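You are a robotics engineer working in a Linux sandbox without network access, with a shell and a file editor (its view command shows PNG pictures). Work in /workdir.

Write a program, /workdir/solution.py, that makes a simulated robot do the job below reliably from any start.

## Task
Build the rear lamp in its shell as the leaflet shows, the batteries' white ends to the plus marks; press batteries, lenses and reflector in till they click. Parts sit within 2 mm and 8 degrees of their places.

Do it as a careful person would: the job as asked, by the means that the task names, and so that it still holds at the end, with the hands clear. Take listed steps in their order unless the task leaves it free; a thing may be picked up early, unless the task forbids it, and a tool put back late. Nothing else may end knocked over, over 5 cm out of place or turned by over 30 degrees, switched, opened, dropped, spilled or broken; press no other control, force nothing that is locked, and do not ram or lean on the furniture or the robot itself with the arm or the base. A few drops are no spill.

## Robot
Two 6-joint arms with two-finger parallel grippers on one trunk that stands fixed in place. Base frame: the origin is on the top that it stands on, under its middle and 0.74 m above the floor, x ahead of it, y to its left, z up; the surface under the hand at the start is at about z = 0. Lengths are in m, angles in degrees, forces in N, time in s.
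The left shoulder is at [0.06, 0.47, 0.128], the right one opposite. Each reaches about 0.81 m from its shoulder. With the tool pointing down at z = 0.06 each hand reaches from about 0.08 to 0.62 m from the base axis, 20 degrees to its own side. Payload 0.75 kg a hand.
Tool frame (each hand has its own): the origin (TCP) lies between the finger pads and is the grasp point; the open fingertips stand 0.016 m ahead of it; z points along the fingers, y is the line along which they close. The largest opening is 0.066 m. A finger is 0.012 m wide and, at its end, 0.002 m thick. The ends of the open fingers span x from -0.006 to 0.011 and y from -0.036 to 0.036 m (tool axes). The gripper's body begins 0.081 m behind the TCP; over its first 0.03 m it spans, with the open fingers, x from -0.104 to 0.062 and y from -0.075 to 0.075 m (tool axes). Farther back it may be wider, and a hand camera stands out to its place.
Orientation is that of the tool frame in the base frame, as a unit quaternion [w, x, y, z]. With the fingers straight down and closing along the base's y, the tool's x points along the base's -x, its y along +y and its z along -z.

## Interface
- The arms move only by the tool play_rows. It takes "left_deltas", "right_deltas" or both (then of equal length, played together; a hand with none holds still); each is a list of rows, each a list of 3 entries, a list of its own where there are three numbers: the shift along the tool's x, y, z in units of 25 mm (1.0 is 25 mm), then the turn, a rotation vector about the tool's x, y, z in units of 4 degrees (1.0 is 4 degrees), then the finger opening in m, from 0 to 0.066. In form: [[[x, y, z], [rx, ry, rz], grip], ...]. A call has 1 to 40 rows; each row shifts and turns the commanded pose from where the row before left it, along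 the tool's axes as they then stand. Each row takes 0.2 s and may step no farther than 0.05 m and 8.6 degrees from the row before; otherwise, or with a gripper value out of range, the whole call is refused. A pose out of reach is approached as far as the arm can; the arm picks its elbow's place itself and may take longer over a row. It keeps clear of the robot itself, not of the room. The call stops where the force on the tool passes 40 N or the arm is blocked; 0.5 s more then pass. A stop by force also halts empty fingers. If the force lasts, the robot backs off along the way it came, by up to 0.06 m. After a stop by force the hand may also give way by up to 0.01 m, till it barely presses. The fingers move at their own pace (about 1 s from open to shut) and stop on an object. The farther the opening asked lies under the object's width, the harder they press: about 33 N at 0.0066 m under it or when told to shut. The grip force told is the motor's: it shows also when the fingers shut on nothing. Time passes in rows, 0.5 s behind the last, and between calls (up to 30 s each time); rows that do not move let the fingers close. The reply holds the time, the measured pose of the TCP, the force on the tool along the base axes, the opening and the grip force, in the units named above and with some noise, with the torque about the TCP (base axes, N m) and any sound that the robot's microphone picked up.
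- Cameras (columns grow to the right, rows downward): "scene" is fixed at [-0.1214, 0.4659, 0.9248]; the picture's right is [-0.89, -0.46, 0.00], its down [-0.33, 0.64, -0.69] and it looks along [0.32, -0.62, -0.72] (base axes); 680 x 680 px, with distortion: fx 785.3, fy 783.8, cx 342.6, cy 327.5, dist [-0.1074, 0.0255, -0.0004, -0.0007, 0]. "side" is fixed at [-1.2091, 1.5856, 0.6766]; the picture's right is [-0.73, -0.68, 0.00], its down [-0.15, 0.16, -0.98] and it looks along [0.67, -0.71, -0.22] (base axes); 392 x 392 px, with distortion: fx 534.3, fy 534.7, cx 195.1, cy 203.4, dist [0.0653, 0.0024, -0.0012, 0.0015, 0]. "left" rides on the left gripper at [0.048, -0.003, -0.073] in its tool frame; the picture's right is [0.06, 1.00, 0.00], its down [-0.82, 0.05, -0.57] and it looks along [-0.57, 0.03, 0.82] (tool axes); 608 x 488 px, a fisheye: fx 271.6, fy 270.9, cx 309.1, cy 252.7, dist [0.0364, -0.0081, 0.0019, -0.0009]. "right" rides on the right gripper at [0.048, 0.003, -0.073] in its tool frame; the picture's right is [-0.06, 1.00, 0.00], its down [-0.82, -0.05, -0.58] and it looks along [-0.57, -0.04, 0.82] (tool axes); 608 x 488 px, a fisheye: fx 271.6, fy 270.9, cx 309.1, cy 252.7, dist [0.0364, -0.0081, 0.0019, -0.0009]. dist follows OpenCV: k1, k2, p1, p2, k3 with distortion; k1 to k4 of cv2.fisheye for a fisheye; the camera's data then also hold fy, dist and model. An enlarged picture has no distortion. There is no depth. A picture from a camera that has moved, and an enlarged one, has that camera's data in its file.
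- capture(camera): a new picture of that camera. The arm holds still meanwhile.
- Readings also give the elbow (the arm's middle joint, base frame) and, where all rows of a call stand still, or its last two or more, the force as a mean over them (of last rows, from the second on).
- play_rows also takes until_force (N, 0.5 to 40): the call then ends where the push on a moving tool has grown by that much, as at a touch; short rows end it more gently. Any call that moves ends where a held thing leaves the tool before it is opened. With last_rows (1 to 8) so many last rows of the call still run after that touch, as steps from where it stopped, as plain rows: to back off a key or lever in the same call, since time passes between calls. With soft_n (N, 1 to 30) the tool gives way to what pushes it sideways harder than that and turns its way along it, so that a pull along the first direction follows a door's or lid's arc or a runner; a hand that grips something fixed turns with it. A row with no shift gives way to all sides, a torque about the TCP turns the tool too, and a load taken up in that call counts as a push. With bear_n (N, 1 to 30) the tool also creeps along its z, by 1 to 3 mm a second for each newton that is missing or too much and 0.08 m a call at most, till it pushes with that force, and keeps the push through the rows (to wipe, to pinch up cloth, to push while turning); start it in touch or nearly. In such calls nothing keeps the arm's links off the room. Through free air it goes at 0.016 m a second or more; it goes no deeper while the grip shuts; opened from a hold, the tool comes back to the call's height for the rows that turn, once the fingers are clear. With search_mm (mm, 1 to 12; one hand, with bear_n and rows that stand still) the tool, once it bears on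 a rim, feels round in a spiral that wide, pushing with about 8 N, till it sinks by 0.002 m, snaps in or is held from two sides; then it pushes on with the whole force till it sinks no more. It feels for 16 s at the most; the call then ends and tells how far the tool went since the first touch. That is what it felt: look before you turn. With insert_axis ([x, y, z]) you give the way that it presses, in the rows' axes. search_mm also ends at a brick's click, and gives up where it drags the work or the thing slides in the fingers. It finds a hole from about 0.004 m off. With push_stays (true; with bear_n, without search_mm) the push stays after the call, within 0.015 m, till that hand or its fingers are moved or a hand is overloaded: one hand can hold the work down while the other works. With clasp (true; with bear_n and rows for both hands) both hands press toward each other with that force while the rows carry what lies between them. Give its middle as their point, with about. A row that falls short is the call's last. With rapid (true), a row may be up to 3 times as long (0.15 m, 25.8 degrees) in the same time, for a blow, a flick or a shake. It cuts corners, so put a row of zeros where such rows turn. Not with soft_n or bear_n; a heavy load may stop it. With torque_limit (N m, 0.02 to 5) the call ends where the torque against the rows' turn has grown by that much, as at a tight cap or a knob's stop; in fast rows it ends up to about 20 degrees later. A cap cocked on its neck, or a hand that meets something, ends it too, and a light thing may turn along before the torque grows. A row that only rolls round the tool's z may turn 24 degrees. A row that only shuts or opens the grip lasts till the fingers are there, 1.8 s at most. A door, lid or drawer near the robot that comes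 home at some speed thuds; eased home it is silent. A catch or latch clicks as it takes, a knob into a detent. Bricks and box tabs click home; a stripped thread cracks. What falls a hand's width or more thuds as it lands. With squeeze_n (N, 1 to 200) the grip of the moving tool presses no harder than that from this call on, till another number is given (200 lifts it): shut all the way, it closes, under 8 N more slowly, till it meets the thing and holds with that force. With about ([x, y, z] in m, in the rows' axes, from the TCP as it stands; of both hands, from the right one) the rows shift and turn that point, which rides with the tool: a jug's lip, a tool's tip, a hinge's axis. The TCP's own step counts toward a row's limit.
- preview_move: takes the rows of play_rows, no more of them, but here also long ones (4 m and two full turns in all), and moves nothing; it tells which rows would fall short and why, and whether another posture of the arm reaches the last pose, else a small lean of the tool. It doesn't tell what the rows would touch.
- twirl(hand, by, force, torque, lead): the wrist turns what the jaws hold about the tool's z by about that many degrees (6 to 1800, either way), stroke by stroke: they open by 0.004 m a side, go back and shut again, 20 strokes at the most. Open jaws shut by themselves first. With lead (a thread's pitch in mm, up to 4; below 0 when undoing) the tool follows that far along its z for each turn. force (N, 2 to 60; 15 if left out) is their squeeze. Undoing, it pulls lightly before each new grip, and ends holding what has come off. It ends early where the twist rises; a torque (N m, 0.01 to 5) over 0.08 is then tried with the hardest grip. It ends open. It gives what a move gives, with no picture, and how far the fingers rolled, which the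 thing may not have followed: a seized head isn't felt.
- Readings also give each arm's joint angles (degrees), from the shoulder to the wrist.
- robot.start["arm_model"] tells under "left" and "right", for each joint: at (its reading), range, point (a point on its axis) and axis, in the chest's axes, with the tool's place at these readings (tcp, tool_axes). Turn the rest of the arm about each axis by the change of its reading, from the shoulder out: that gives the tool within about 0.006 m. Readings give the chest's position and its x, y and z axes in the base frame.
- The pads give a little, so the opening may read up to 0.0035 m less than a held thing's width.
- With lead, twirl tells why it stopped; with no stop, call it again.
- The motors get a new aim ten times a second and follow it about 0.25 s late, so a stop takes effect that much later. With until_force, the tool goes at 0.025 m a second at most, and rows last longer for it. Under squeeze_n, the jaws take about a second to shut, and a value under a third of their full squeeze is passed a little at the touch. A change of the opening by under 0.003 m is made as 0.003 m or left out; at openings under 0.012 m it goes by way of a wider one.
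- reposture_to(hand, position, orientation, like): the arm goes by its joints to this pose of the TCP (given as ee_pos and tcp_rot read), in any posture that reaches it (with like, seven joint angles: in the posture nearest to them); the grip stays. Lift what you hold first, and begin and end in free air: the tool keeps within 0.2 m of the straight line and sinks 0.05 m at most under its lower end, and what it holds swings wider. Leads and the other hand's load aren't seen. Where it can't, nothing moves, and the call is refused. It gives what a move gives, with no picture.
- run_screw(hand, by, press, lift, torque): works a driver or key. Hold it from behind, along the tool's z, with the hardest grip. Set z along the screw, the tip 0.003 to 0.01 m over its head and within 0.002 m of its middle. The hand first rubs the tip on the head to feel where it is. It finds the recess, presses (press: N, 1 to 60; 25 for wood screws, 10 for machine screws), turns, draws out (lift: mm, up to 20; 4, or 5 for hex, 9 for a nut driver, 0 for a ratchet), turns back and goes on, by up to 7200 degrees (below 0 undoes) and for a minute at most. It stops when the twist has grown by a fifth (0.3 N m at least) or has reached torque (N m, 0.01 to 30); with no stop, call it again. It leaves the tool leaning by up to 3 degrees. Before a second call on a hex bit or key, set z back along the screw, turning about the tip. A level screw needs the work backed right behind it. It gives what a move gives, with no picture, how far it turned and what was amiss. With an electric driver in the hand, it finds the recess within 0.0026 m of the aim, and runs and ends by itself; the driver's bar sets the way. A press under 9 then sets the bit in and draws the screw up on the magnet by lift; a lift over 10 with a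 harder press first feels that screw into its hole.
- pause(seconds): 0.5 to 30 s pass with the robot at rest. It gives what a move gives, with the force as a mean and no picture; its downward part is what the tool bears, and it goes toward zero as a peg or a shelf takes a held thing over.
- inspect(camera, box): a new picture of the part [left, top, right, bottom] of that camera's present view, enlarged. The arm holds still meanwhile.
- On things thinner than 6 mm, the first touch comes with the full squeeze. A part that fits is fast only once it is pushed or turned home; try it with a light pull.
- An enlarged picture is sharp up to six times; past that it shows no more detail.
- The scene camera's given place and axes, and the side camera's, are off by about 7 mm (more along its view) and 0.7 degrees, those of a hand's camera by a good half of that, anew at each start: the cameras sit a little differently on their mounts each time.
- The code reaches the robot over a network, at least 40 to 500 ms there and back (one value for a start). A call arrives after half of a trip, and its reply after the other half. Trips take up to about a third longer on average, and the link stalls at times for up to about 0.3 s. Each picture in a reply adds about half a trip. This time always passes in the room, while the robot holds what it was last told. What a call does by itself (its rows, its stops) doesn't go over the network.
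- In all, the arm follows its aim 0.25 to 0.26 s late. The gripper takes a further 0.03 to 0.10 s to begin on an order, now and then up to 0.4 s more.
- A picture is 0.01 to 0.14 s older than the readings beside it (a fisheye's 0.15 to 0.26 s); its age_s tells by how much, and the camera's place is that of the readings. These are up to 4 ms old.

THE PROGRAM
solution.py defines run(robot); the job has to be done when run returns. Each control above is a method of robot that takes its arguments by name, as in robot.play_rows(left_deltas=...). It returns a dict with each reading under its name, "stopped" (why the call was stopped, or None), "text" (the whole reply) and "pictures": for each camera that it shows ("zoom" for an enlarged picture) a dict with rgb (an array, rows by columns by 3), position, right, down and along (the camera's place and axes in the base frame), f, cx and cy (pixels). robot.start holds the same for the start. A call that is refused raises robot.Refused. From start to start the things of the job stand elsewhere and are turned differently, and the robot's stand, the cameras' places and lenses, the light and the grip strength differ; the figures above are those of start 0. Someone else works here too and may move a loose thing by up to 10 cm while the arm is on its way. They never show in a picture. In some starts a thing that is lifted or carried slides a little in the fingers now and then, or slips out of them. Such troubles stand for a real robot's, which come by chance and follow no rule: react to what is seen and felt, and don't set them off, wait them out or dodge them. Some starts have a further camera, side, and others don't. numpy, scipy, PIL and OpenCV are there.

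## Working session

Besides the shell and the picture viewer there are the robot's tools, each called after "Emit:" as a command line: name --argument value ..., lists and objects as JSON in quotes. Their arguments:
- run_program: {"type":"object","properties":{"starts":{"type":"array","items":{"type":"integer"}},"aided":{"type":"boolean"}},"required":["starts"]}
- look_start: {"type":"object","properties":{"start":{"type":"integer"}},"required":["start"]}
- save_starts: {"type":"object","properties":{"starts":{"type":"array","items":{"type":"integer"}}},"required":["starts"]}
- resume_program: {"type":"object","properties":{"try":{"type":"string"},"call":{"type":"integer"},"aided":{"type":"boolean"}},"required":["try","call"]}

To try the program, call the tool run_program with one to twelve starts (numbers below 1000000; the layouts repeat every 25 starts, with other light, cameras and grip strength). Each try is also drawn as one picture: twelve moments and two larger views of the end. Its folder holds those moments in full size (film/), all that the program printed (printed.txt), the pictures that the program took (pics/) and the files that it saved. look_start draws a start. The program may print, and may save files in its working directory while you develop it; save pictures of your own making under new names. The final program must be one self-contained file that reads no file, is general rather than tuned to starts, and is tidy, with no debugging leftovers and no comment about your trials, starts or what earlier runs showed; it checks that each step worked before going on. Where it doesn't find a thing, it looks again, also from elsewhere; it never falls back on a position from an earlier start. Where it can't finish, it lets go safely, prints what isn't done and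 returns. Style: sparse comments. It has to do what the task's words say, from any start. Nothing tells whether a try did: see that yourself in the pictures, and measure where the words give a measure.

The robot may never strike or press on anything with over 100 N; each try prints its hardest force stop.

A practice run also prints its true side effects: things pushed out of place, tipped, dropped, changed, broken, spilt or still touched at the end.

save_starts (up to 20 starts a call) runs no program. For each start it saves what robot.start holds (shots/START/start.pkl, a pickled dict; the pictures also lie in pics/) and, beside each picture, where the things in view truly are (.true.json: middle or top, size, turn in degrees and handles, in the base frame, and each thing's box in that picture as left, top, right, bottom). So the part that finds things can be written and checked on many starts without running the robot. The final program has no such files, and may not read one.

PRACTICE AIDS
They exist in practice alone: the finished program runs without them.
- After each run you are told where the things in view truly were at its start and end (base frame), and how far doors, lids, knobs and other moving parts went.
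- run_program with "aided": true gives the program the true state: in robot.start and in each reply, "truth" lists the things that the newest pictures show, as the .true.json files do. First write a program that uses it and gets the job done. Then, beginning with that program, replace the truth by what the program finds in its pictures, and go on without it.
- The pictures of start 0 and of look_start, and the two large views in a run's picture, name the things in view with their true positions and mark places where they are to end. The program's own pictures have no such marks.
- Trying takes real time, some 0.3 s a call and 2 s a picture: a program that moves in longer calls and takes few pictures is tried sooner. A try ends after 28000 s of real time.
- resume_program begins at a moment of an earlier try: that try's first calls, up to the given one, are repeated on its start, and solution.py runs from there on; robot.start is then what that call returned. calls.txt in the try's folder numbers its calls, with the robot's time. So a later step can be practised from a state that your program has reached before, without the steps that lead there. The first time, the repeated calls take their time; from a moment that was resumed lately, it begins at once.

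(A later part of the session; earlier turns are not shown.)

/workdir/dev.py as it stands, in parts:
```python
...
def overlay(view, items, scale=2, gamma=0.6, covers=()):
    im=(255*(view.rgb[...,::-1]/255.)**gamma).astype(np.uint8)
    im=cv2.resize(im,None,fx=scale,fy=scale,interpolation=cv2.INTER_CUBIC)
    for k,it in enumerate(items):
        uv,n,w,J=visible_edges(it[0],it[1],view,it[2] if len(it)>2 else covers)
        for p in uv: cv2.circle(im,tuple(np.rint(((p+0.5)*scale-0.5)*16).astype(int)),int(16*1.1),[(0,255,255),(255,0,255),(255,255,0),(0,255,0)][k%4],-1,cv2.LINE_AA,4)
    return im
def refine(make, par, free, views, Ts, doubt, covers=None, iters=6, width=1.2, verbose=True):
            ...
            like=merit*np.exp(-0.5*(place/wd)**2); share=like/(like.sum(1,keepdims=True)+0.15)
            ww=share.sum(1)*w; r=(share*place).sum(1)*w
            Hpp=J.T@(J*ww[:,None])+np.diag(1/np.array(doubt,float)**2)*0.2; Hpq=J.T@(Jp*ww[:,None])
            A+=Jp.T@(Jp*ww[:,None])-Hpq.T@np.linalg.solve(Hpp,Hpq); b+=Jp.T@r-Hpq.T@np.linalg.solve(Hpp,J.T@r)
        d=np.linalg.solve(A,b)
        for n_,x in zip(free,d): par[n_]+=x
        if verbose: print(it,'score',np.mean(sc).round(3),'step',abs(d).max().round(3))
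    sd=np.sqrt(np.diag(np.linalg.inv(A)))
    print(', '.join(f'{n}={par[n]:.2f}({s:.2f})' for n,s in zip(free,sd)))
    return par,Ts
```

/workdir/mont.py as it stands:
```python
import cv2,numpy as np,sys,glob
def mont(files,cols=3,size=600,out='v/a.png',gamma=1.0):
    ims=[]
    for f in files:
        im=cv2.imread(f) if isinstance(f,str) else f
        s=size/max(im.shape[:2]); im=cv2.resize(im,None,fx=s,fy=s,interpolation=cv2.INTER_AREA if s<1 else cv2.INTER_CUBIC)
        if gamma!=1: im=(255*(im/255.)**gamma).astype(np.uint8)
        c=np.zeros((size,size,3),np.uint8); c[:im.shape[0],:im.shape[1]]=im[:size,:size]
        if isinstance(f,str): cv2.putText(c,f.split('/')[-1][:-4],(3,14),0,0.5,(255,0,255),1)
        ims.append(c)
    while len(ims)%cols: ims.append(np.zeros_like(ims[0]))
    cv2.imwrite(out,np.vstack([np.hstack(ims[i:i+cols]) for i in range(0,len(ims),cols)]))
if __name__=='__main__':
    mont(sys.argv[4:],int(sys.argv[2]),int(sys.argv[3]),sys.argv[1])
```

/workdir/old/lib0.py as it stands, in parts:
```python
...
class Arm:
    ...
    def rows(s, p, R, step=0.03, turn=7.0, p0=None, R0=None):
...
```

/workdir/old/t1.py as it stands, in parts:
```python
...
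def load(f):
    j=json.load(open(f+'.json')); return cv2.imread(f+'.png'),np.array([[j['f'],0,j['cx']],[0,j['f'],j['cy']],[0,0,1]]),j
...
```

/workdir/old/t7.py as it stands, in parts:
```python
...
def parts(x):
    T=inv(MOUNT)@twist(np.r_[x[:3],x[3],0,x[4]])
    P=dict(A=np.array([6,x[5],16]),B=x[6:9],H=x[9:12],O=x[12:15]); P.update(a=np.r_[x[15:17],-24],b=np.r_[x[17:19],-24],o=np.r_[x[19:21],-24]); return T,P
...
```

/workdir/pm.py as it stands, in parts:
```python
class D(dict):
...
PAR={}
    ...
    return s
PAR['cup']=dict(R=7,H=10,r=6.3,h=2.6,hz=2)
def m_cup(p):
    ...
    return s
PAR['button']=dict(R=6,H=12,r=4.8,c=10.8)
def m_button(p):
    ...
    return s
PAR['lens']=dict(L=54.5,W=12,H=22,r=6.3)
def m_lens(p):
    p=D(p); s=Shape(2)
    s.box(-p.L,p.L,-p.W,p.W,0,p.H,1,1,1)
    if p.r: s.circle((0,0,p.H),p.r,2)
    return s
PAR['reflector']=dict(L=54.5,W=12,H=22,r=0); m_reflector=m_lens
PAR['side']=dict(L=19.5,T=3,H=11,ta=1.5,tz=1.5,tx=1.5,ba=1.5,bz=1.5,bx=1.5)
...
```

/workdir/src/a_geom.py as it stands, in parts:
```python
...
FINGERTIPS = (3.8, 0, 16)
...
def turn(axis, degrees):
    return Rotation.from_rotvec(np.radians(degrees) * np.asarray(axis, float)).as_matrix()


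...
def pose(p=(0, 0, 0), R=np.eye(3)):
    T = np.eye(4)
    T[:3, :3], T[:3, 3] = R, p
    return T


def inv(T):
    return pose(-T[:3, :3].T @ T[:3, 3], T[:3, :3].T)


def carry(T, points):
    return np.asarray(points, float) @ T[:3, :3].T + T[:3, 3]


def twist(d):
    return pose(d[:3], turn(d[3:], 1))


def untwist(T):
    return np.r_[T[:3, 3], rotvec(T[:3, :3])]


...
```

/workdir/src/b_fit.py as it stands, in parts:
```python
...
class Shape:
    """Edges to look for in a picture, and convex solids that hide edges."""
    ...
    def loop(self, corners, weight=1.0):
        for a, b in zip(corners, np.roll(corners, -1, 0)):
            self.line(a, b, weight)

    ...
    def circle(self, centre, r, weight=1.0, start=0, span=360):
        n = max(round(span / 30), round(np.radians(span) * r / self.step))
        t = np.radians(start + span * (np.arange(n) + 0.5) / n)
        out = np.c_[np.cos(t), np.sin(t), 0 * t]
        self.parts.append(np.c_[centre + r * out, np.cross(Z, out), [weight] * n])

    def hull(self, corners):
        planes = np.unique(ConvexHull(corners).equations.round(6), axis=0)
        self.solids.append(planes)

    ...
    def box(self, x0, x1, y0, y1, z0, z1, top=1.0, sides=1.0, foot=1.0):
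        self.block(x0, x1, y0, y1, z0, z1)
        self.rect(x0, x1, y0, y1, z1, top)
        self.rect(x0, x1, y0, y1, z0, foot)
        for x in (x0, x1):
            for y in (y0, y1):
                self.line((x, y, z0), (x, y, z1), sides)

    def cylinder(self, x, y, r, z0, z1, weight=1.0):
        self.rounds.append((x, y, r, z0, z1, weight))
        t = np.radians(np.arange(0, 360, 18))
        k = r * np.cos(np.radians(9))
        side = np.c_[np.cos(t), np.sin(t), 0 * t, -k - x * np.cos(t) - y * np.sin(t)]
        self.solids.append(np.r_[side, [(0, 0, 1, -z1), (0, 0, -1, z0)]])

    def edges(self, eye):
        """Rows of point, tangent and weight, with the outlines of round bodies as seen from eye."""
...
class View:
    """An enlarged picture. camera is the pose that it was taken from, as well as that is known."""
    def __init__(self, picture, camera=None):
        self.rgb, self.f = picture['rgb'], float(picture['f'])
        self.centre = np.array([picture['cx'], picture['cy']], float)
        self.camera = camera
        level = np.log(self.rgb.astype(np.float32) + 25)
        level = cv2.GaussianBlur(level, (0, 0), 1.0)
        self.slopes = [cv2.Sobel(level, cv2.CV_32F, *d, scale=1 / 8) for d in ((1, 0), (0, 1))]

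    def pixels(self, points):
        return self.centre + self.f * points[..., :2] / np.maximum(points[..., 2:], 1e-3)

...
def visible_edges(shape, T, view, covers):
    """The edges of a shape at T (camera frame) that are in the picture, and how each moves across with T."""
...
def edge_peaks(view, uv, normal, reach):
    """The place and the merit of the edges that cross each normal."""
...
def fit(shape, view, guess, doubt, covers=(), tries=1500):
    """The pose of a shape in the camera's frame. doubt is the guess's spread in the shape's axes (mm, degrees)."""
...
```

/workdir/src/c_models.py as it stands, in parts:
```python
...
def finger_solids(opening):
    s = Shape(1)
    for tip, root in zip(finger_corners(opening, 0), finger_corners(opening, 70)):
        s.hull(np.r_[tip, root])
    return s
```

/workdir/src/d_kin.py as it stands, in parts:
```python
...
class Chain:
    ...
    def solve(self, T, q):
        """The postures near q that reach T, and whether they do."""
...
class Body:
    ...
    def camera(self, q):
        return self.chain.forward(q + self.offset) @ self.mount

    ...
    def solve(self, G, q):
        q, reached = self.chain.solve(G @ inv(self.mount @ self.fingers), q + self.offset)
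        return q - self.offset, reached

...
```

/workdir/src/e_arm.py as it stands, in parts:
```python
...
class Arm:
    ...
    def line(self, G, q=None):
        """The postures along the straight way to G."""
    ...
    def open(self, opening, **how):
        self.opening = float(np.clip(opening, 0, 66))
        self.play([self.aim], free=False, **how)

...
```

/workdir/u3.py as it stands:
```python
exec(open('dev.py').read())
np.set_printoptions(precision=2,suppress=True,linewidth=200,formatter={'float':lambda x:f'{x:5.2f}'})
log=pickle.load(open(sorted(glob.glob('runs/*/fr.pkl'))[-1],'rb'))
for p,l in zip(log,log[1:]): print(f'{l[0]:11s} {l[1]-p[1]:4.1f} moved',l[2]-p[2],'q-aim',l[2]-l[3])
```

```bash
cd /workdir; python3 u3.py
```

```text
step2.0/2    1.3 moved [ 2.19  2.22  0.99  1.69  1.52  1.77] q-aim [-0.01  0.37 -0.71 -0.57 -0.21  0.03]
pause2       2.6 moved [ 0.01  0.18  0.03  0.22  0.12 -0.10] q-aim [ 0.01  0.54 -0.68 -0.35 -0.09 -0.07]
step0.001/1  0.8 moved [ 0.00  0.00  0.02 -0.00  0.00 -0.00] q-aim [ 0.00  0.54 -0.66 -0.35 -0.08 -0.07]
step-0.001/1  0.9 moved [-0.02  0.02  0.00  0.02  0.02 -0.01] q-aim [-0.01  0.56 -0.66 -0.33 -0.06 -0.08]
step0.001/1  0.8 moved [ 0.00  0.01  0.00 -0.00 -0.01 -0.00] q-aim [-0.01  0.57 -0.65 -0.33 -0.07 -0.08]
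step-0.001/1  0.9 moved [ 0.00 -0.01  0.02 -0.00  0.01 -0.00] q-aim [-0.01  0.57 -0.64 -0.33 -0.06 -0.08]
step0.001/1  0.8 moved [ 0.00  0.01  0.00 -0.00 -0.01 -0.00] q-aim [-0.01  0.58 -0.63 -0.33 -0.07 -0.08]
step-0.001/1  0.8 moved [-0.01  0.02 -0.00 -0.00  0.02 -0.00] q-aim [-0.02  0.60 -0.64 -0.33 -0.05 -0.08]
step0.001/1  0.9 moved [ 0.01 -0.01  0.01  0.00  0.00  0.00] q-aim [-0.01  0.59 -0.63 -0.33 -0.04 -0.08]
step-0.001/1  0.8 moved [-0.01 -0.04  0.01  0.01  0.03 -0.07] q-aim [-0.02  0.56 -0.61 -0.31 -0.02 -0.15]
step0.02/1   0.8 moved [ 0.01  0.01  0.01  0.00 -0.00  0.00] q-aim [-0.03  0.54 -0.62 -0.33 -0.04 -0.17]
step-0.02/1  0.9 moved [-0.03 -0.01  0.01  0.05  0.01 -0.02] q-aim [-0.04  0.56 -0.59 -0.26 -0.01 -0.17]
step0.02/1   0.8 moved [ 0.00  0.01  0.00 -0.00 -0.01 -0.00] q-aim [-0.06  0.55 -0.61 -0.28 -0.04 -0.19]
step-0.02/1  0.9 moved [ 0.00 -0.01  0.02 -0.00  0.01 -0.00] q-aim [-0.04  0.56 -0.57 -0.26 -0.01 -0.17]
step0.02/1   0.8 moved [ 0.00  0.01  0.00 -0.00 -0.01 -0.00] q-aim [-0.06  0.55 -0.59 -0.28 -0.04 -0.19]
step-0.02/1  0.8 moved [ 0.00  0.00  0.00  0.00  0.00  0.00] q-aim [-0.04  0.57 -0.57 -0.26 -0.02 -0.17]
step0.02/1   0.9 moved [-0.01  0.03 -0.02 -0.00  0.05 -0.00] q-aim [-0.07  0.58 -0.61 -0.29  0.01 -0.19]
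step-0.02/1  0.8 moved [ 0.01  0.01  0.00  0.00  0.09  0.00] q-aim [-0.04  0.62 -0.59 -0.26  0.12 -0.17]
J6 3         0.9 moved [-0.00  0.02 -0.03  0.01  0.25  2.69] q-aim [-0.05  0.63 -0.62 -0.26  0.37 -0.47]
J6 3         0.8 moved [-0.05  0.03 -0.05  0.01 -0.04  2.92] q-aim [-0.09  0.66 -0.67 -0.24  0.34 -0.56]
J6 3         0.8 moved [-0.00 -0.05  0.06 -0.04 -0.14  3.08] q-aim [-0.10  0.61 -0.60 -0.28  0.19 -0.48]
J6 3         0.9 moved [-0.08  0.01 -0.01  0.03  0.02  2.72] q-aim [-0.18  0.62 -0.61 -0.24  0.21 -0.77]
J6 3         0.8 moved [ 0.01  0.04  0.01 -0.01 -0.24  3.51] q-aim [-0.17  0.65 -0.60 -0.25 -0.03 -0.26]
J6 3         0.8 moved [-0.05 -0.01 -0.03  0.02  0.31  2.56] q-aim [-0.23  0.65 -0.63 -0.24  0.27 -0.70]
J6 3         0.9 moved [-0.01  0.01 -0.02 -0.01  0.02  3.20] q-aim [-0.23  0.66 -0.65 -0.24  0.29 -0.49]
J6 3         0.8 moved [-0.01  0.01  0.01 -0.01 -0.01  3.02] q-aim [-0.24  0.67 -0.63 -0.25  0.28 -0.47]
J1 1         0.8 moved [ 1.01 -0.02  0.03 -0.18 -0.00  0.51] q-aim [-0.23  0.64 -0.60 -0.43  0.28  0.04]
J1 1         0.9 moved [ 0.78  0.04 -0.02  0.02 -0.15 -0.12] q-aim [-0.45  0.69 -0.62 -0.41  0.14 -0.09]
J1 1         0.8 moved [ 0.90 -0.03 -0.00  0.19  0.15 -0.07] q-aim [-0.55  0.66 -0.62 -0.22  0.28 -0.16]
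J1 1         0.9 moved [ 1.22  0.00  0.01 -0.20 -0.02  0.09] q-aim [-0.34  0.66 -0.61 -0.42  0.26 -0.07]
J1 1         0.8 moved [ 1.05  0.02  0.01  0.06 -0.29  0.01] q-aim [-0.28  0.68 -0.59 -0.36 -0.03 -0.06]
J1 1         0.9 moved [ 0.82 -0.01 -0.00  0.10  0.00 -0.08] q-aim [-0.47  0.67 -0.60 -0.26 -0.03 -0.14]
J1 1         0.8 moved [ 1.25 -0.03  0.03 -0.10  0.08  0.18] q-aim [-0.22  0.64 -0.56 -0.36  0.06  0.04]
J1 1         0.8 moved [ 0.64  0.01 -0.00  0.10  0.03 -0.30] q-aim [-0.58  0.64 -0.57 -0.25  0.08 -0.26]
J1 .05       1.0 moved [ 0.10 -0.00  0.01 -0.01  0.00 -0.02] q-aim [-0.53  0.64 -0.56 -0.27  0.09 -0.28]
J1 .05       0.8 moved [ 0.02  0.04  0.02  0.01 -0.02  0.00] q-aim [-0.56  0.68 -0.54 -0.26  0.06 -0.27]
J1 .05       0.9 moved [-0.01 -0.01  0.01 -0.00  0.01 -0.00] q-aim [-0.62  0.68 -0.53 -0.26  0.07 -0.27]
J1 .05       0.8 moved [ 0.13 -0.02 -0.01  0.02  0.01  0.01] q-aim [-0.53  0.65 -0.54 -0.24  0.08 -0.26]
J1 .05       0.9 moved [-0.01  0.01  0.01 -0.00 -0.00 -0.00] q-aim [-0.59  0.66 -0.53 -0.24  0.08 -0.27]
J1 .05       0.8 moved [ 0.13  0.04 -0.00 -0.01 -0.03  0.11] q-aim [-0.51  0.70 -0.53 -0.26  0.05 -0.16]
J1 .05       0.8 moved [ 0.05 -0.04  0.13  0.01 -0.14 -0.11] q-aim [-0.51  0.66 -0.39 -0.24 -0.09 -0.26]
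J1 .05       0.9 moved [ 0.00 -0.01  0.05  0.00 -0.03  0.00] q-aim [-0.55  0.65 -0.35 -0.24 -0.12 -0.26]
J1 .05       0.8 moved [ 0.00  0.00  0.02  0.00  0.00  0.00] q-aim [-0.60  0.65 -0.33 -0.24 -0.12 -0.26]
J1 .05       0.8 moved [ 0.23  0.01  0.03  0.01 -0.00 -0.01] q-aim [-0.42  0.66 -0.30 -0.23 -0.12 -0.27]
J1 .05       0.9 moved [ 0.01 -0.01  0.01 -0.03  0.01  0.01] q-aim [-0.47  0.66 -0.29 -0.26 -0.12 -0.26]
J1 .05       0.8 moved [ 0.01  0.01  0.01  0.01 -0.00  0.00] q-aim [-0.51  0.67 -0.28 -0.25 -0.12 -0.26]
J1 .05       0.9 moved [ 0.15  0.01 -0.02  0.01 -0.01 -0.01] q-aim [-0.41  0.68 -0.30 -0.24 -0.13 -0.27]
J1 .05       0.8 moved [-0.00 -0.02  0.03  0.00 -0.03 -0.00] q-aim [-0.46  0.66 -0.28 -0.24 -0.16 -0.27]
J1 .05       0.8 moved [ 0.01 -0.00  0.01  0.01  0.00  0.00] q-aim [-0.50  0.66 -0.27 -0.23 -0.16 -0.27]
J1 .05       0.9 moved [ 0.00  0.00  0.00  0.00  0.00  0.00] q-aim [-0.55  0.66 -0.27 -0.23 -0.16 -0.27]
J5 .08       0.8 moved [ 0.00  0.00  0.02  0.00  0.00  0.00] q-aim [-0.55  0.66 -0.25 -0.23 -0.24 -0.27]
J5 .08       0.8 moved [ 0.00 -0.02 -0.01  0.07  0.22 -0.32] q-aim [-0.55  0.63 -0.26 -0.16 -0.10 -0.58]
J5 .08       0.9 moved [ 0.07 -0.01 -0.00 -0.02  0.01 -0.01] q-aim [-0.48  0.62 -0.26 -0.18 -0.17 -0.59]
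J5 .08       0.8 moved [ 0.01  0.01 -0.01  0.00 -0.01  0.00] q-aim [-0.48  0.63 -0.27 -0.17 -0.25 -0.59]
J5 .08       0.9 moved [ 0.12  0.04 -0.01 -0.08  0.48  0.22] q-aim [-0.36  0.66 -0.28 -0.25  0.14 -0.37]
J5 .08       0.8 moved [-0.01  0.01 -0.03 -0.01  0.04 -0.00] q-aim [-0.37  0.67 -0.31 -0.26  0.10 -0.37]
J5 .08       0.8 moved [ 0.00  0.00  0.00  0.00  0.00  0.00] q-aim [-0.37  0.67 -0.31 -0.26  0.02 -0.37]
J5 .08       0.9 moved [ 0.01 -0.00  0.01  0.01  0.00  0.00] q-aim [-0.36  0.67 -0.31 -0.25 -0.06 -0.37]
J5 .08       0.8 moved [-0.01  0.00 -0.01 -0.01 -0.00 -0.00] q-aim [-0.37  0.67 -0.31 -0.26 -0.14 -0.37]
J5 .08       0.8 moved [ 0.01 -0.01  0.03  0.01 -0.04  0.00] q-aim [-0.36  0.66 -0.28 -0.25 -0.26 -0.37]
J5 .08       0.9 moved [ 0.03 -0.05  0.03  0.09  0.21 -0.00] q-aim [-0.33  0.61 -0.25 -0.16 -0.13 -0.37]
J5 .08       0.8 moved [ 0.00  0.00  0.00  0.00  0.00  0.00] q-aim [-0.33  0.61 -0.25 -0.16 -0.21 -0.37]
J5 .08       0.8 moved [-0.03  0.00  0.00  0.04  0.02  0.01] q-aim [-0.36  0.62 -0.25 -0.12 -0.27 -0.36]
J5 .08       0.9 moved [ 0.00  0.00  0.00  0.00  0.00  0.00] q-aim [-0.36  0.62 -0.25 -0.12 -0.35 -0.36]
```

```bash
cd /workdir; python3 - <<'E'
s=open('/workdir/src/b_fit.py').read()
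s=s.replace('''        self.camera = camera
''','''        self.camera = camera
        if self.f > 1000:
            size = round(len(self.rgb) * 850 / self.f)
            scale = size / len(self.rgb)
            self.rgb = cv2.resize(self.rgb, (size, size), interpolation=cv2.INTER_AREA)
            self.f, self.centre = self.f * scale, (self.centre + 0.5) * scale - 0.5
''')
open('/workdir/src/b_fit.py','w').write(s)
E
cat > u4.py <<'E'
exec(open('dev.py').read()); exec(open('pm.py').read())
NM={'circuit board':'board','lamp lens':'lens','reflector':'reflector','side lens':'side','battery':'battery','mirror cup':'cup','lamp button':'button'}
data={}
for s in (0,1,2):
    views,log,off,mount,S=pickle.load(open(f'runs/009_start{s}/parts.pkl','rb'))
    for t,p,q,cam,pic in views: data.setdefault((NM[t['name']],s),[]).append((t,p,View(pic,cam),inv(mount)@pose(FINGERTIPS)))
if __name__=='__main__':
    for k,v in data.items(): print(k,len(v),v[0][0]['yaw'],v[0][0]['tilt'],v[0][1])
    ims=[l[2].rgb[...,::-1] for k in sys.argv[1:] for s in (0,1,2) for l in data.get((k,s),[])]
    mont(ims,6,320)
E
python3 u4.py cup button
```

```text
('board', 0) 5 -26.0 11 [258.22 -14.    13.73]
('lens', 0) 5 -17.0 0 [389.79 -82.81  15.98]
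('reflector', 0) 6 -67.0 0 [ 149.82 -241.34   11.77]
('side', 0) 6 -84.0 90 [ 300.1  -359.27    8.1 ]
('battery', 0) 6 -89.0 0 [ 356.27 -331.61   10.16]
('cup', 0) 5 88.0 0 [ 182.3  -327.54    5.9 ]
('button', 0) 5 -29.0 0 [  80.19 -182.91    6.61]
('board', 1) 5 -119.0 7 [187.68 -68.46   9.69]
('lens', 1) 5 -168.0 4 [ 186.72 -163.45   14.82]
('reflector', 1) 5 100.0 2 [ 294.71 -462.56   13.21]
('side', 1) 5 0.0 90 [261.69 -67.21   6.67]
('battery', 1) 6 -81.0 0 [ 244.63 -272.05    8.96]
('cup', 1) 6 46.0 0 [ 384.03 -332.46    9.01]
('button', 1) 6 140.0 0 [ 361.46 -388.23   10.1 ]
('board', 2) 5 137.0 0 [  82.17 -216.      7.38]
('lens', 2) 5 144.0 0 [129.29 -50.33  12.75]
('reflector', 2) 5 117.0 0 [413.99 -98.23  15.7 ]
('side', 2) 5 38.0 90 [ 418.07 -233.23    7.26]
('battery', 2) 4 -90.0 0 [ 217.24 -360.92   14.5 ]
('cup', 2) 6 85.0 0 [ 281.99 -396.34    9.18]
('button', 2) 5 -77.0 0 [ 260.68 -142.2    11.05]
```

View /workdir/v/a.png

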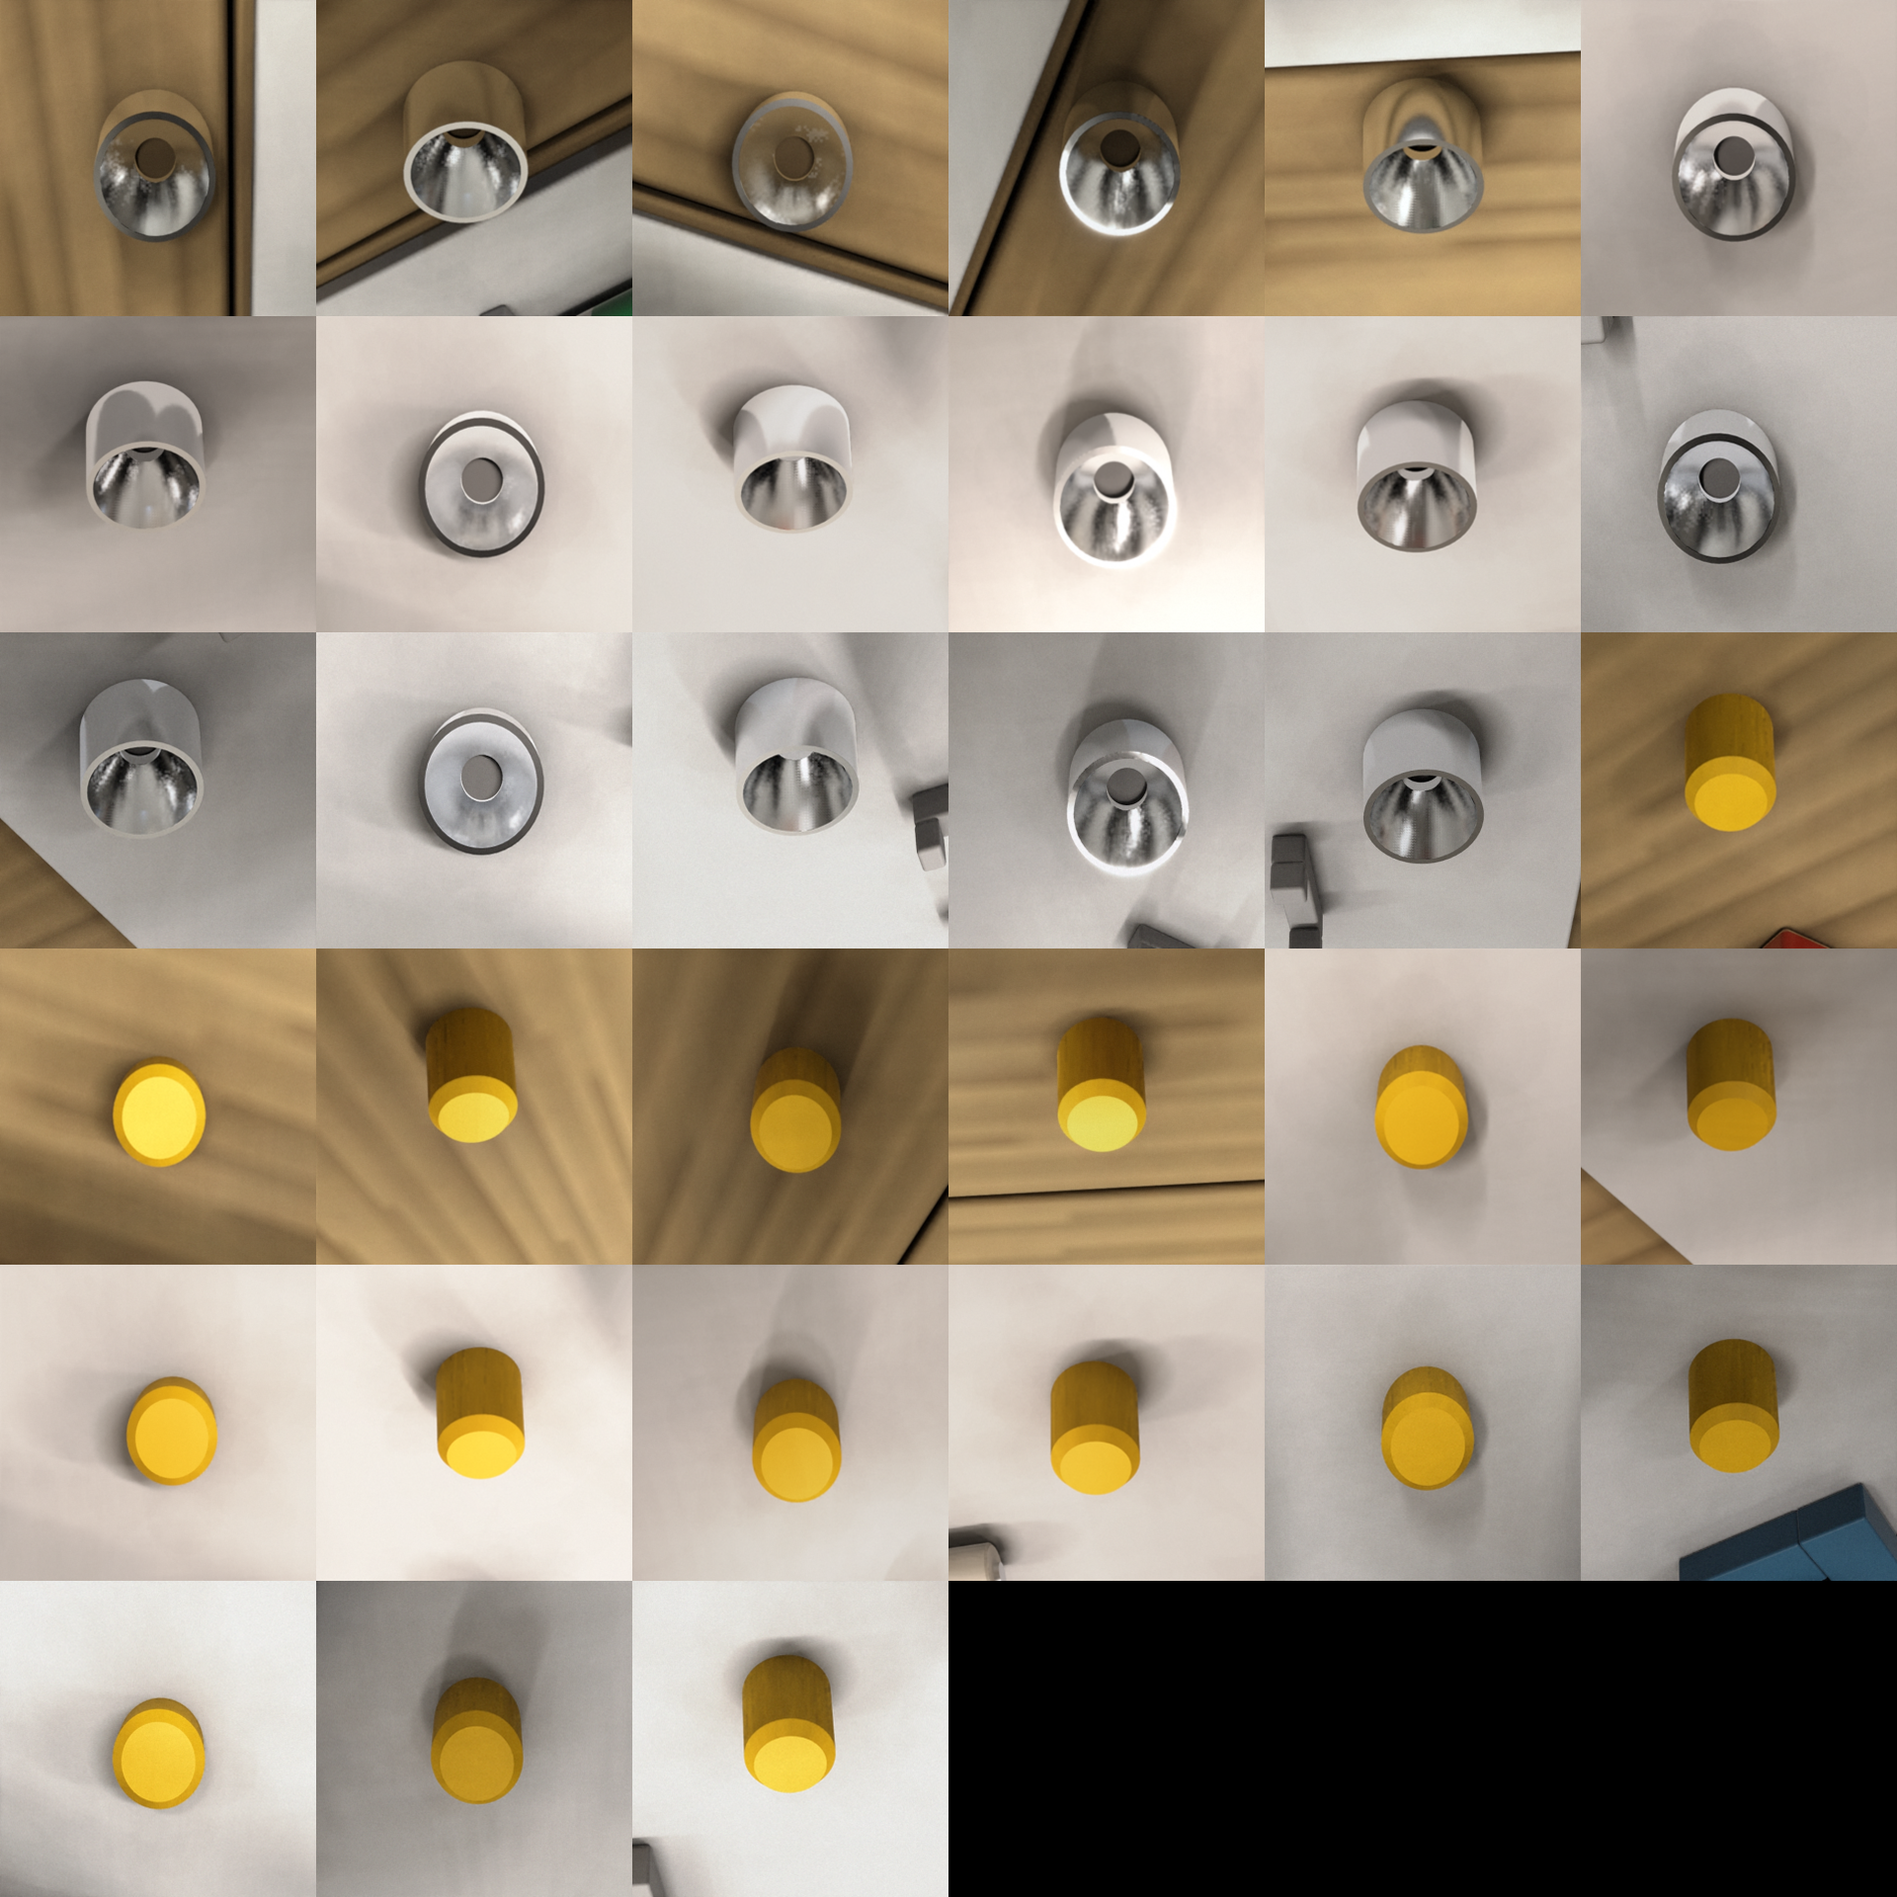

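```bash
cd /workdir; python3 - <<'E'
s=open('pm.py').read()
i=s.index("PAR['cup']"); j=s.index("PAR['button']")
s=s[:i]+'''PAR['cup']=dict(R=7.2,H=10,r=6.4,h=2.6,hz=2,Rb=7.2)
def m_cup(p):
    p=D(p); s=Shape(0.8)
    s.cylinder(0,0,p.R,0,p.H,0.5); s.solids.clear()
    s.circle((0,0,p.H),p.R); s.circle((0,0,p.H),p.r); s.circle((0,0,0),p.Rb,0.7); s.circle((0,0,p.hz),p.h,0.7)
    wall=np.array([(p.h+.15,0,0),(p.Rb,0,0),(p.R,0,p.H),(p.r+.3,0,p.H),(p.h+.15,0,p.hz)])
    for a in range(0,360,30): s.hull(np.r_[wall@turn(Z,a),wall@turn(Z,a+31)])
    return s
'''+s[j:]
s=s.replace("PAR['button']=dict(R=6,H=12,r=4.8,c=10.8)","PAR['button']=dict(R=5.8,H=12,r=4.6,c=10.8)")
s=s.replace("PAR['lens']=dict(L=54.5,W=12,H=22,r=6.3)","PAR['lens']=dict(L=53,W=11.6,H=21,r=6.3,Lb=53,Wb=11.6)").replace("dict(L=54.5,W=12,H=22,r=0)","dict(L=53,W=11.6,H=21,r=0,Lb=53,Wb=11.6)")
s=s.replace("    s.box(-p.L,p.L,-p.W,p.W,0,p.H,1,1,1)\n","""    C=np.array([[(i*x,j*y,z) for i,j in ((1,1),(-1,1),(-1,-1),(1,-1))] for x,y,z in ((p.Lb,p.Wb,0),(p.L,p.W,p.H))])
    for c in C: s.loop(c)
    for a,b in zip(*C): s.line(a,b)
    s.hull(C.reshape(-1,3))
""")
open('pm.py','w').write(s)
E
cat > u5.py <<'E'
exec(open('u4.py').read().split("if __name__")[0])
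from scipy.spatial import cKDTree
FS=finger_solids(66)
def guesses(k,t,p):
    Rz=turn(Z,t['yaw'])
    if k=='board': return [pose(p-6.5*Z,Rz@turn(Z,a)@turn(Y,b)@turn(X,c)) for a in (0,180) for b,c in {(0,0),(t['tilt']*.7,t['tilt']*.7),(-t['tilt']*.7,t['tilt']*.7),(t['tilt']*.7,-t['tilt']*.7),(-t['tilt']*.7,-t['tilt']*.7)}],(2,2,2,3,3,2)
    if k in('lens','reflector'): return [pose(p-11*Z,Rz)],(2,2,2,3,3,2)
    if k=='side': return [pose(p,Rz@turn(Z,a)@turn(X,90)) for a in (0,90,180,270)],(1.5,1.5,1.5,1,2,1)
    if k=='battery': return [pose(p,Rz@turn(Y,a)) for a in (90,-90)],(1.5,1.5,1.5,2,1,.01)
    return [pose(p-Z*(5 if k=='cup' else 6))],(1.5,1.5,1.5,.5,.5,.01)
def ba(k,free,iters=7):
    make=globals()['m_'+k]; par=dict(PAR[k]); inst=[]
    for s in (0,1,2):
        L=data[k,s]; G,doubt=guesses(k,L[0][0],L[0][1]); sh=make(par); best=None
        for P in G:
            fs=[fit(sh,v,inv(v.camera)@P,doubt,[(FS,F,2)],1500) for t,p,v,F in L]
            sc=np.mean([f.score for f in fs])
            if best is None or sc>best[0]: best=sc,P@twist(np.median([untwist(inv(P)@l[2].camera@f.T) for l,f in zip(L,fs)],0))
        inst.append([best[1],L,doubt])
    nk=len(free); sig=np.array([.5,.5,.5,.25,.25,.25])
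    for it in range(iters):
        sh=make(par); pert=[make({**par,n:par[n]+0.002}) for n in free]
        A=np.zeros((nk+18,nk+18)); A[:nk,:nk]=np.eye(nk)*0.5; b=np.zeros(nk+18); sc=[]; ims=[]; dev=[]
        for i,(P,L,doubt) in enumerate(inst):
            sl=slice(nk+6*i,nk+6*i+6); A[sl,sl]+=np.diag(1/np.array(doubt)**2)*.1
            for t,p,v,F in L:
                cov=[(FS,F,2)]; g=inv(v.camera)@P
                f=fit(sh,v,g,np.minimum(doubt,(1.5,1.5,1.5,.7,.7,.7)),cov,600); T=f.T; sc.append(f.score); e=untwist(inv(g)@T); dev.append(e)
                eye=inv(T)[:3,3]; rows=sh.edges(eye); uv,n,w,J=visible_edges(sh,T,v,cov)
                idx=cKDTree(v.pixels(carry(T,rows[:,:3]))).query(uv)[1]; Jp=[]
                for s2 in pert:
                    r2=s2.edges(eye); Jp.append(((v.pixels(carry(T,r2[idx,:3]))-uv)*n).sum(1)/0.002 if len(r2)==len(rows) else np.zeros(len(uv)))
                Jp=np.array(Jp).T; Jp[abs(Jp)>50]=0
                place,merit=edge_peaks(v,uv,n,9); wd=max(1.0,2.5-0.4*it)
                like=merit*np.exp(-0.5*(place/wd)**2); share=like/(like.sum(1,keepdims=True)+0.15)
                ww=share.sum(1)*w*.5; r=(share*place).sum(1)*w*.5
                # unknowns: par, instance, view
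                Jf=np.c_[Jp,np.zeros((len(uv),18)),J]; H=Jf.T@(Jf*ww[:,None]); gq=Jf.T@r
                C=np.zeros((6,nk+24)); C[:,sl]=-np.eye(6); C[:,-6:]=np.eye(6); C/=sig[:,None]
                H+=C.T@C; gq+=C.T@(-e/sig)
                K=H[:-6,-6:]@np.linalg.inv(H[-6:,-6:]); A+=H[:-6,:-6]-K@H[-6:,:-6]; b+=gq[:-6]-K@gq[-6:]
                if it==iters-1: ims.append(overlay(v,[(sh,T)],2 if len(v.rgb)<500 else 1,0.7,cov))
        d=np.linalg.solve(A,b)
        for n_,x in zip(free,d): par[n_]+=x
        for i in range(3): inst[i][0]=inst[i][0]@twist(d[nk+6*i:nk+6*i+6])
    sd=np.sqrt(np.diag(np.linalg.inv(A)))
    print(k,'scores',np.round(sc,2),'dev',np.std(dev,0)); print(', '.join(f'{n}={par[n]:.2f}({s:.2f})' for n,s in zip(free,sd)))
    for P,L,_ in inst: print('   ',P[:3,3]-L[0][1],P[:3,2])
    mont(ims,6,330,f'v/{k}.png'); return par
if __name__=='__main__':
    for k in sys.argv[1:]:
        ba(k,[n for n in PAR[k] if PAR[k][n]!=0])
E
(python3 u5.py cup button battery side > o1.txt 2>&1 &  python3 u5.py lens reflector board > o2.txt 2>&1; wait); cat o1.txt o2.txt
```

```text
cup scores [0.76 0.83 0.74 0.71 0.67 0.82 0.65 0.83 0.65 0.58 0.74 0.8  0.75 0.83 0.66 0.68 0.75] dev [0.24 0.3  0.54 0.08 0.12 0.  ]
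R=7.83(0.01), H=10.00(1.41), r=6.96(0.01), h=2.75(0.02), hz=2.22(0.05), Rb=7.83(1.41)
    [-0.31 -0.12 -6.76] [-0.  0.  1.]
    [-0.63  0.63 -5.16] [ 0. -0.  1.]
    [-2.02 -0.18 -7.19] [ 0. -0.  1.]
button scores [0.76 0.84 0.77 0.79 0.77 0.8  0.76 0.85 0.79 0.84 0.79 0.82 0.79 0.86 0.84 0.82] dev [0.35 0.37 0.41 0.1  0.16 0.  ]
R=5.82(0.01), H=11.99(0.04), r=4.62(0.01), c=10.50(0.04)
    [-0.09  0.18 -8.17] [-0.  0.  1.]
    [-0.42  1.43 -6.31] [-0. -0.  1.]
    [ 0.74  0.17 -7.56] [ 0. -0.  1.]
battery scores [0.71 0.68 0.66 0.76 0.7  0.74 0.71 0.68 0.57 0.77 0.68 0.73 0.69 0.58 0.71 0.66] dev [0.54 0.4  0.29 0.26 0.36 0.  ]
R=5.15(0.01), L=22.00(1.00), w=11.67(0.03), c=0.51(1.00)
    [-0.54 -0.21 -2.48] [ 0.01 -1.    0.01]
    [-0.03 -0.1  -0.87] [ 0.14 -0.99  0.01]
    [-1.08  0.96 -1.97] [-0.01 -1.    0.01]
side scores [0.66 0.65 0.73 0.71 0.68 0.67 0.79 0.2  0.19 0.18 0.2  0.67 0.69 0.72 0.73 0.76] dev [0.66 0.35 0.5  0.28 0.15 0.11]
L=19.50(1.41), T=3.22(0.02), H=10.92(0.01), ta=1.22(0.03), tz=1.37(0.02), tx=1.09(0.06), ba=1.06(0.03), bz=1.32(0.01), bx=0.98(0.04)
    [-0.17 -0.09 -1.24] [-0.09  1.    0.  ]
    [0.39 4.14 0.58] [-1.  0.  0.]
    [-0.69 -1.55 -0.85] [0.79 0.61 0.  ]
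lens scores [0.66 0.6  0.64 0.66 0.6  0.67 0.56 0.51 0.5  0.54 0.63 0.64 0.69 0.7  0.55] dev [0.88 0.51 1.1  0.76 0.63 0.3 ]
L=53.00(1.41), W=11.60(1.41), H=21.00(1.41), r=6.59(0.02), Lb=53.00(1.41), Wb=11.60(1.41)
    [ -0.31   0.08 -11.78] [0.   0.01 1.  ]
    [  2.02  -1.55 -11.66] [-0.08 -0.    1.  ]
    [ 0.92  1.96 -9.99] [0.02 0.01 1.  ]
reflector scores [0.73 0.61 0.74 0.68 0.7  0.7  0.73 0.67 0.76 0.68 0.77 0.84 0.68 0.83 0.74 0.7 ] dev [0.8  0.57 0.6  0.66 0.35 0.18]
L=53.00(1.41), W=11.60(1.41), H=21.00(1.41), Lb=53.00(1.41), Wb=11.60(1.41)
    [  0.43  -0.63 -12.55] [-0.  0.  1.]
    [ -0.38   2.26 -13.4 ] [ 0.02 -0.03  1.  ]
    [  0.92  -1.65 -12.48] [0.01 0.   1.  ]
board scores [0.68 0.79 0.65 0.68 0.69 0.75 0.78 0.71 0.72 0.77 0.78 0.74 0.82 0.73 0.84] dev [0.4  0.25 0.36 0.19 0.24 0.09]
L=48.92(0.08), W=8.50(0.02), t=1.56(0.04), sw=5.90(0.01), sz=8.47(0.05), sr=2.24(0.02), st=11.59(0.08), sc=1.50(1.41), sT=13.40(1.41), lx=21.99(0.04), lr=2.47(0.02), lz=6.35(0.08), c0=33.98(0.06), c1=38.99(0.07), cw=5.03(0.03), cz=2.70(0.06), k0=-47.51(0.08), k1=-41.87(0.07), kw=5.05(0.02), kz=3.42(0.06), ha=-37.94(0.07), hb=43.95(0.08), hr=1.86(0.01)
    [-0.06 -0.87 -7.42] [-0.03  0.18  0.98]
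    [ 0.84 -1.54 -6.79] [-0.13  0.01  0.99]
    [-0.32  2.24 -6.15] [ 0.01 -0.01  1.  ]
```

```bash
cd /workdir; sed -i 's/par=dict(PAR\[k\]); inst/par={n:v+(0.013*(i%5+1) if v else 0) for i,(n,v) in enumerate(PAR[k].items())}; inst/' u5.py; sed -i 's/^def ba(k/for l in [data["side",1]]: l[:]=[(t,p+[0,30,0] if i>0 else p,v,F) for i,(t,p,v,F) in enumerate(l)][:1]\ndef ba(k/' u5.py; sed -i "s/R=7.2,H=10,r=6.4,h=2.6,hz=2,Rb=7.2/R=7.8,H=10,r=6.95,h=2.75,hz=2.2,Rb=7.8/" pm.py
(python3 u5.py cup battery side > o1.txt 2>&1 &  python3 u5.py lens reflector > o2.txt 2>&1; wait); cat o1.txt o2.txt; python3 - <<'E'
exec(open('u4.py').read().split("if __name__")[0])
ims=[]
for s in (0,2):
    views=pickle.load(open(f'runs/009_start{s}/parts.pkl','rb'))[0]
    ims+=[l[4]['rgb'][60:560,50:550,::-1] for l in views if l[0]['name']=='side lens']
mont(ims,4,500)
E
```

```text
cup scores [0.76 0.83 0.74 0.71 0.67 0.82 0.66 0.83 0.65 0.59 0.74 0.8  0.75 0.83 0.66 0.68 0.75] dev [0.28 0.28 0.53 0.08 0.12 0.  ]
R=7.82(0.01), H=10.00(0.05), r=6.94(1.41), h=2.74(0.02), hz=2.24(0.06), Rb=7.80(0.02)
    [-0.3  -0.1  -6.51] [-0.  0.  1.]
    [-0.64  0.62 -4.93] [ 0. -0.  1.]
    [-2.02 -0.2  -6.96] [ 0. -0.  1.]
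battery scores [0.71 0.68 0.66 0.76 0.7  0.74 0.71 0.68 0.57 0.77 0.68 0.73 0.69 0.58 0.71 0.66] dev [0.54 0.4  0.29 0.26 0.36 0.  ]
R=5.15(0.01), L=22.04(1.00), w=11.67(0.03), c=0.55(1.00)
    [-0.54 -0.21 -2.48] [ 0.01 -1.    0.01]
    [-0.03 -0.1  -0.87] [ 0.14 -0.99  0.01]
    [-1.08  0.96 -1.97] [-0.01 -1.    0.01]
side scores [0.72 0.67 0.77 0.8  0.75 0.7  0.73 0.8  0.76 0.79 0.83 0.83] dev [0.36 0.41 0.3  0.18 0.17 0.11]
L=19.73(0.05), T=3.23(0.02), H=11.02(0.03), ta=0.94(0.03), tz=1.20(0.02), tx=0.92(0.06), ba=1.23(0.03), bz=1.47(0.01), bx=1.21(0.05)
    [-0.12  0.02 -2.35] [ 0.09 -1.   -0.  ]
    [ 0.54  3.83 -0.35] [ 1.   -0.    0.03]
    [-0.54 -1.51 -2.03] [ 0.79  0.61 -0.  ]
lens scores [0.64 0.65 0.7  0.68 0.68 0.61 0.61 0.6  0.6  0.6  0.66 0.73 0.65 0.74 0.62] dev [0.59 0.47 0.85 0.84 0.26 0.22]
L=53.66(0.10), W=11.43(0.02), H=20.59(0.10), r=6.58(0.02), Lb=53.60(0.11), Wb=11.62(0.04)
    [  0.38  -0.39 -11.38] [0.   0.01 1.  ]
    [  1.24  -1.75 -11.03] [-0.08  0.03  1.  ]
    [ 1.15  2.39 -9.63] [-0.01 -0.02  1.  ]
reflector scores [0.76 0.61 0.73 0.68 0.76 0.7  0.72 0.67 0.79 0.7  0.77 0.83 0.68 0.82 0.76 0.84] dev [0.76 0.59 0.61 0.59 0.32 0.16]
L=53.00(0.09), W=11.47(0.02), H=21.44(0.09), Lb=53.12(0.09), Wb=11.53(0.04)
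    [  0.    -0.41 -12.27] [-0.    0.01  1.  ]
    [ -0.31   2.16 -13.02] [ 0.01 -0.04  1.  ]
    [  0.58  -0.52 -12.35] [ 0.01 -0.    1.  ]
```

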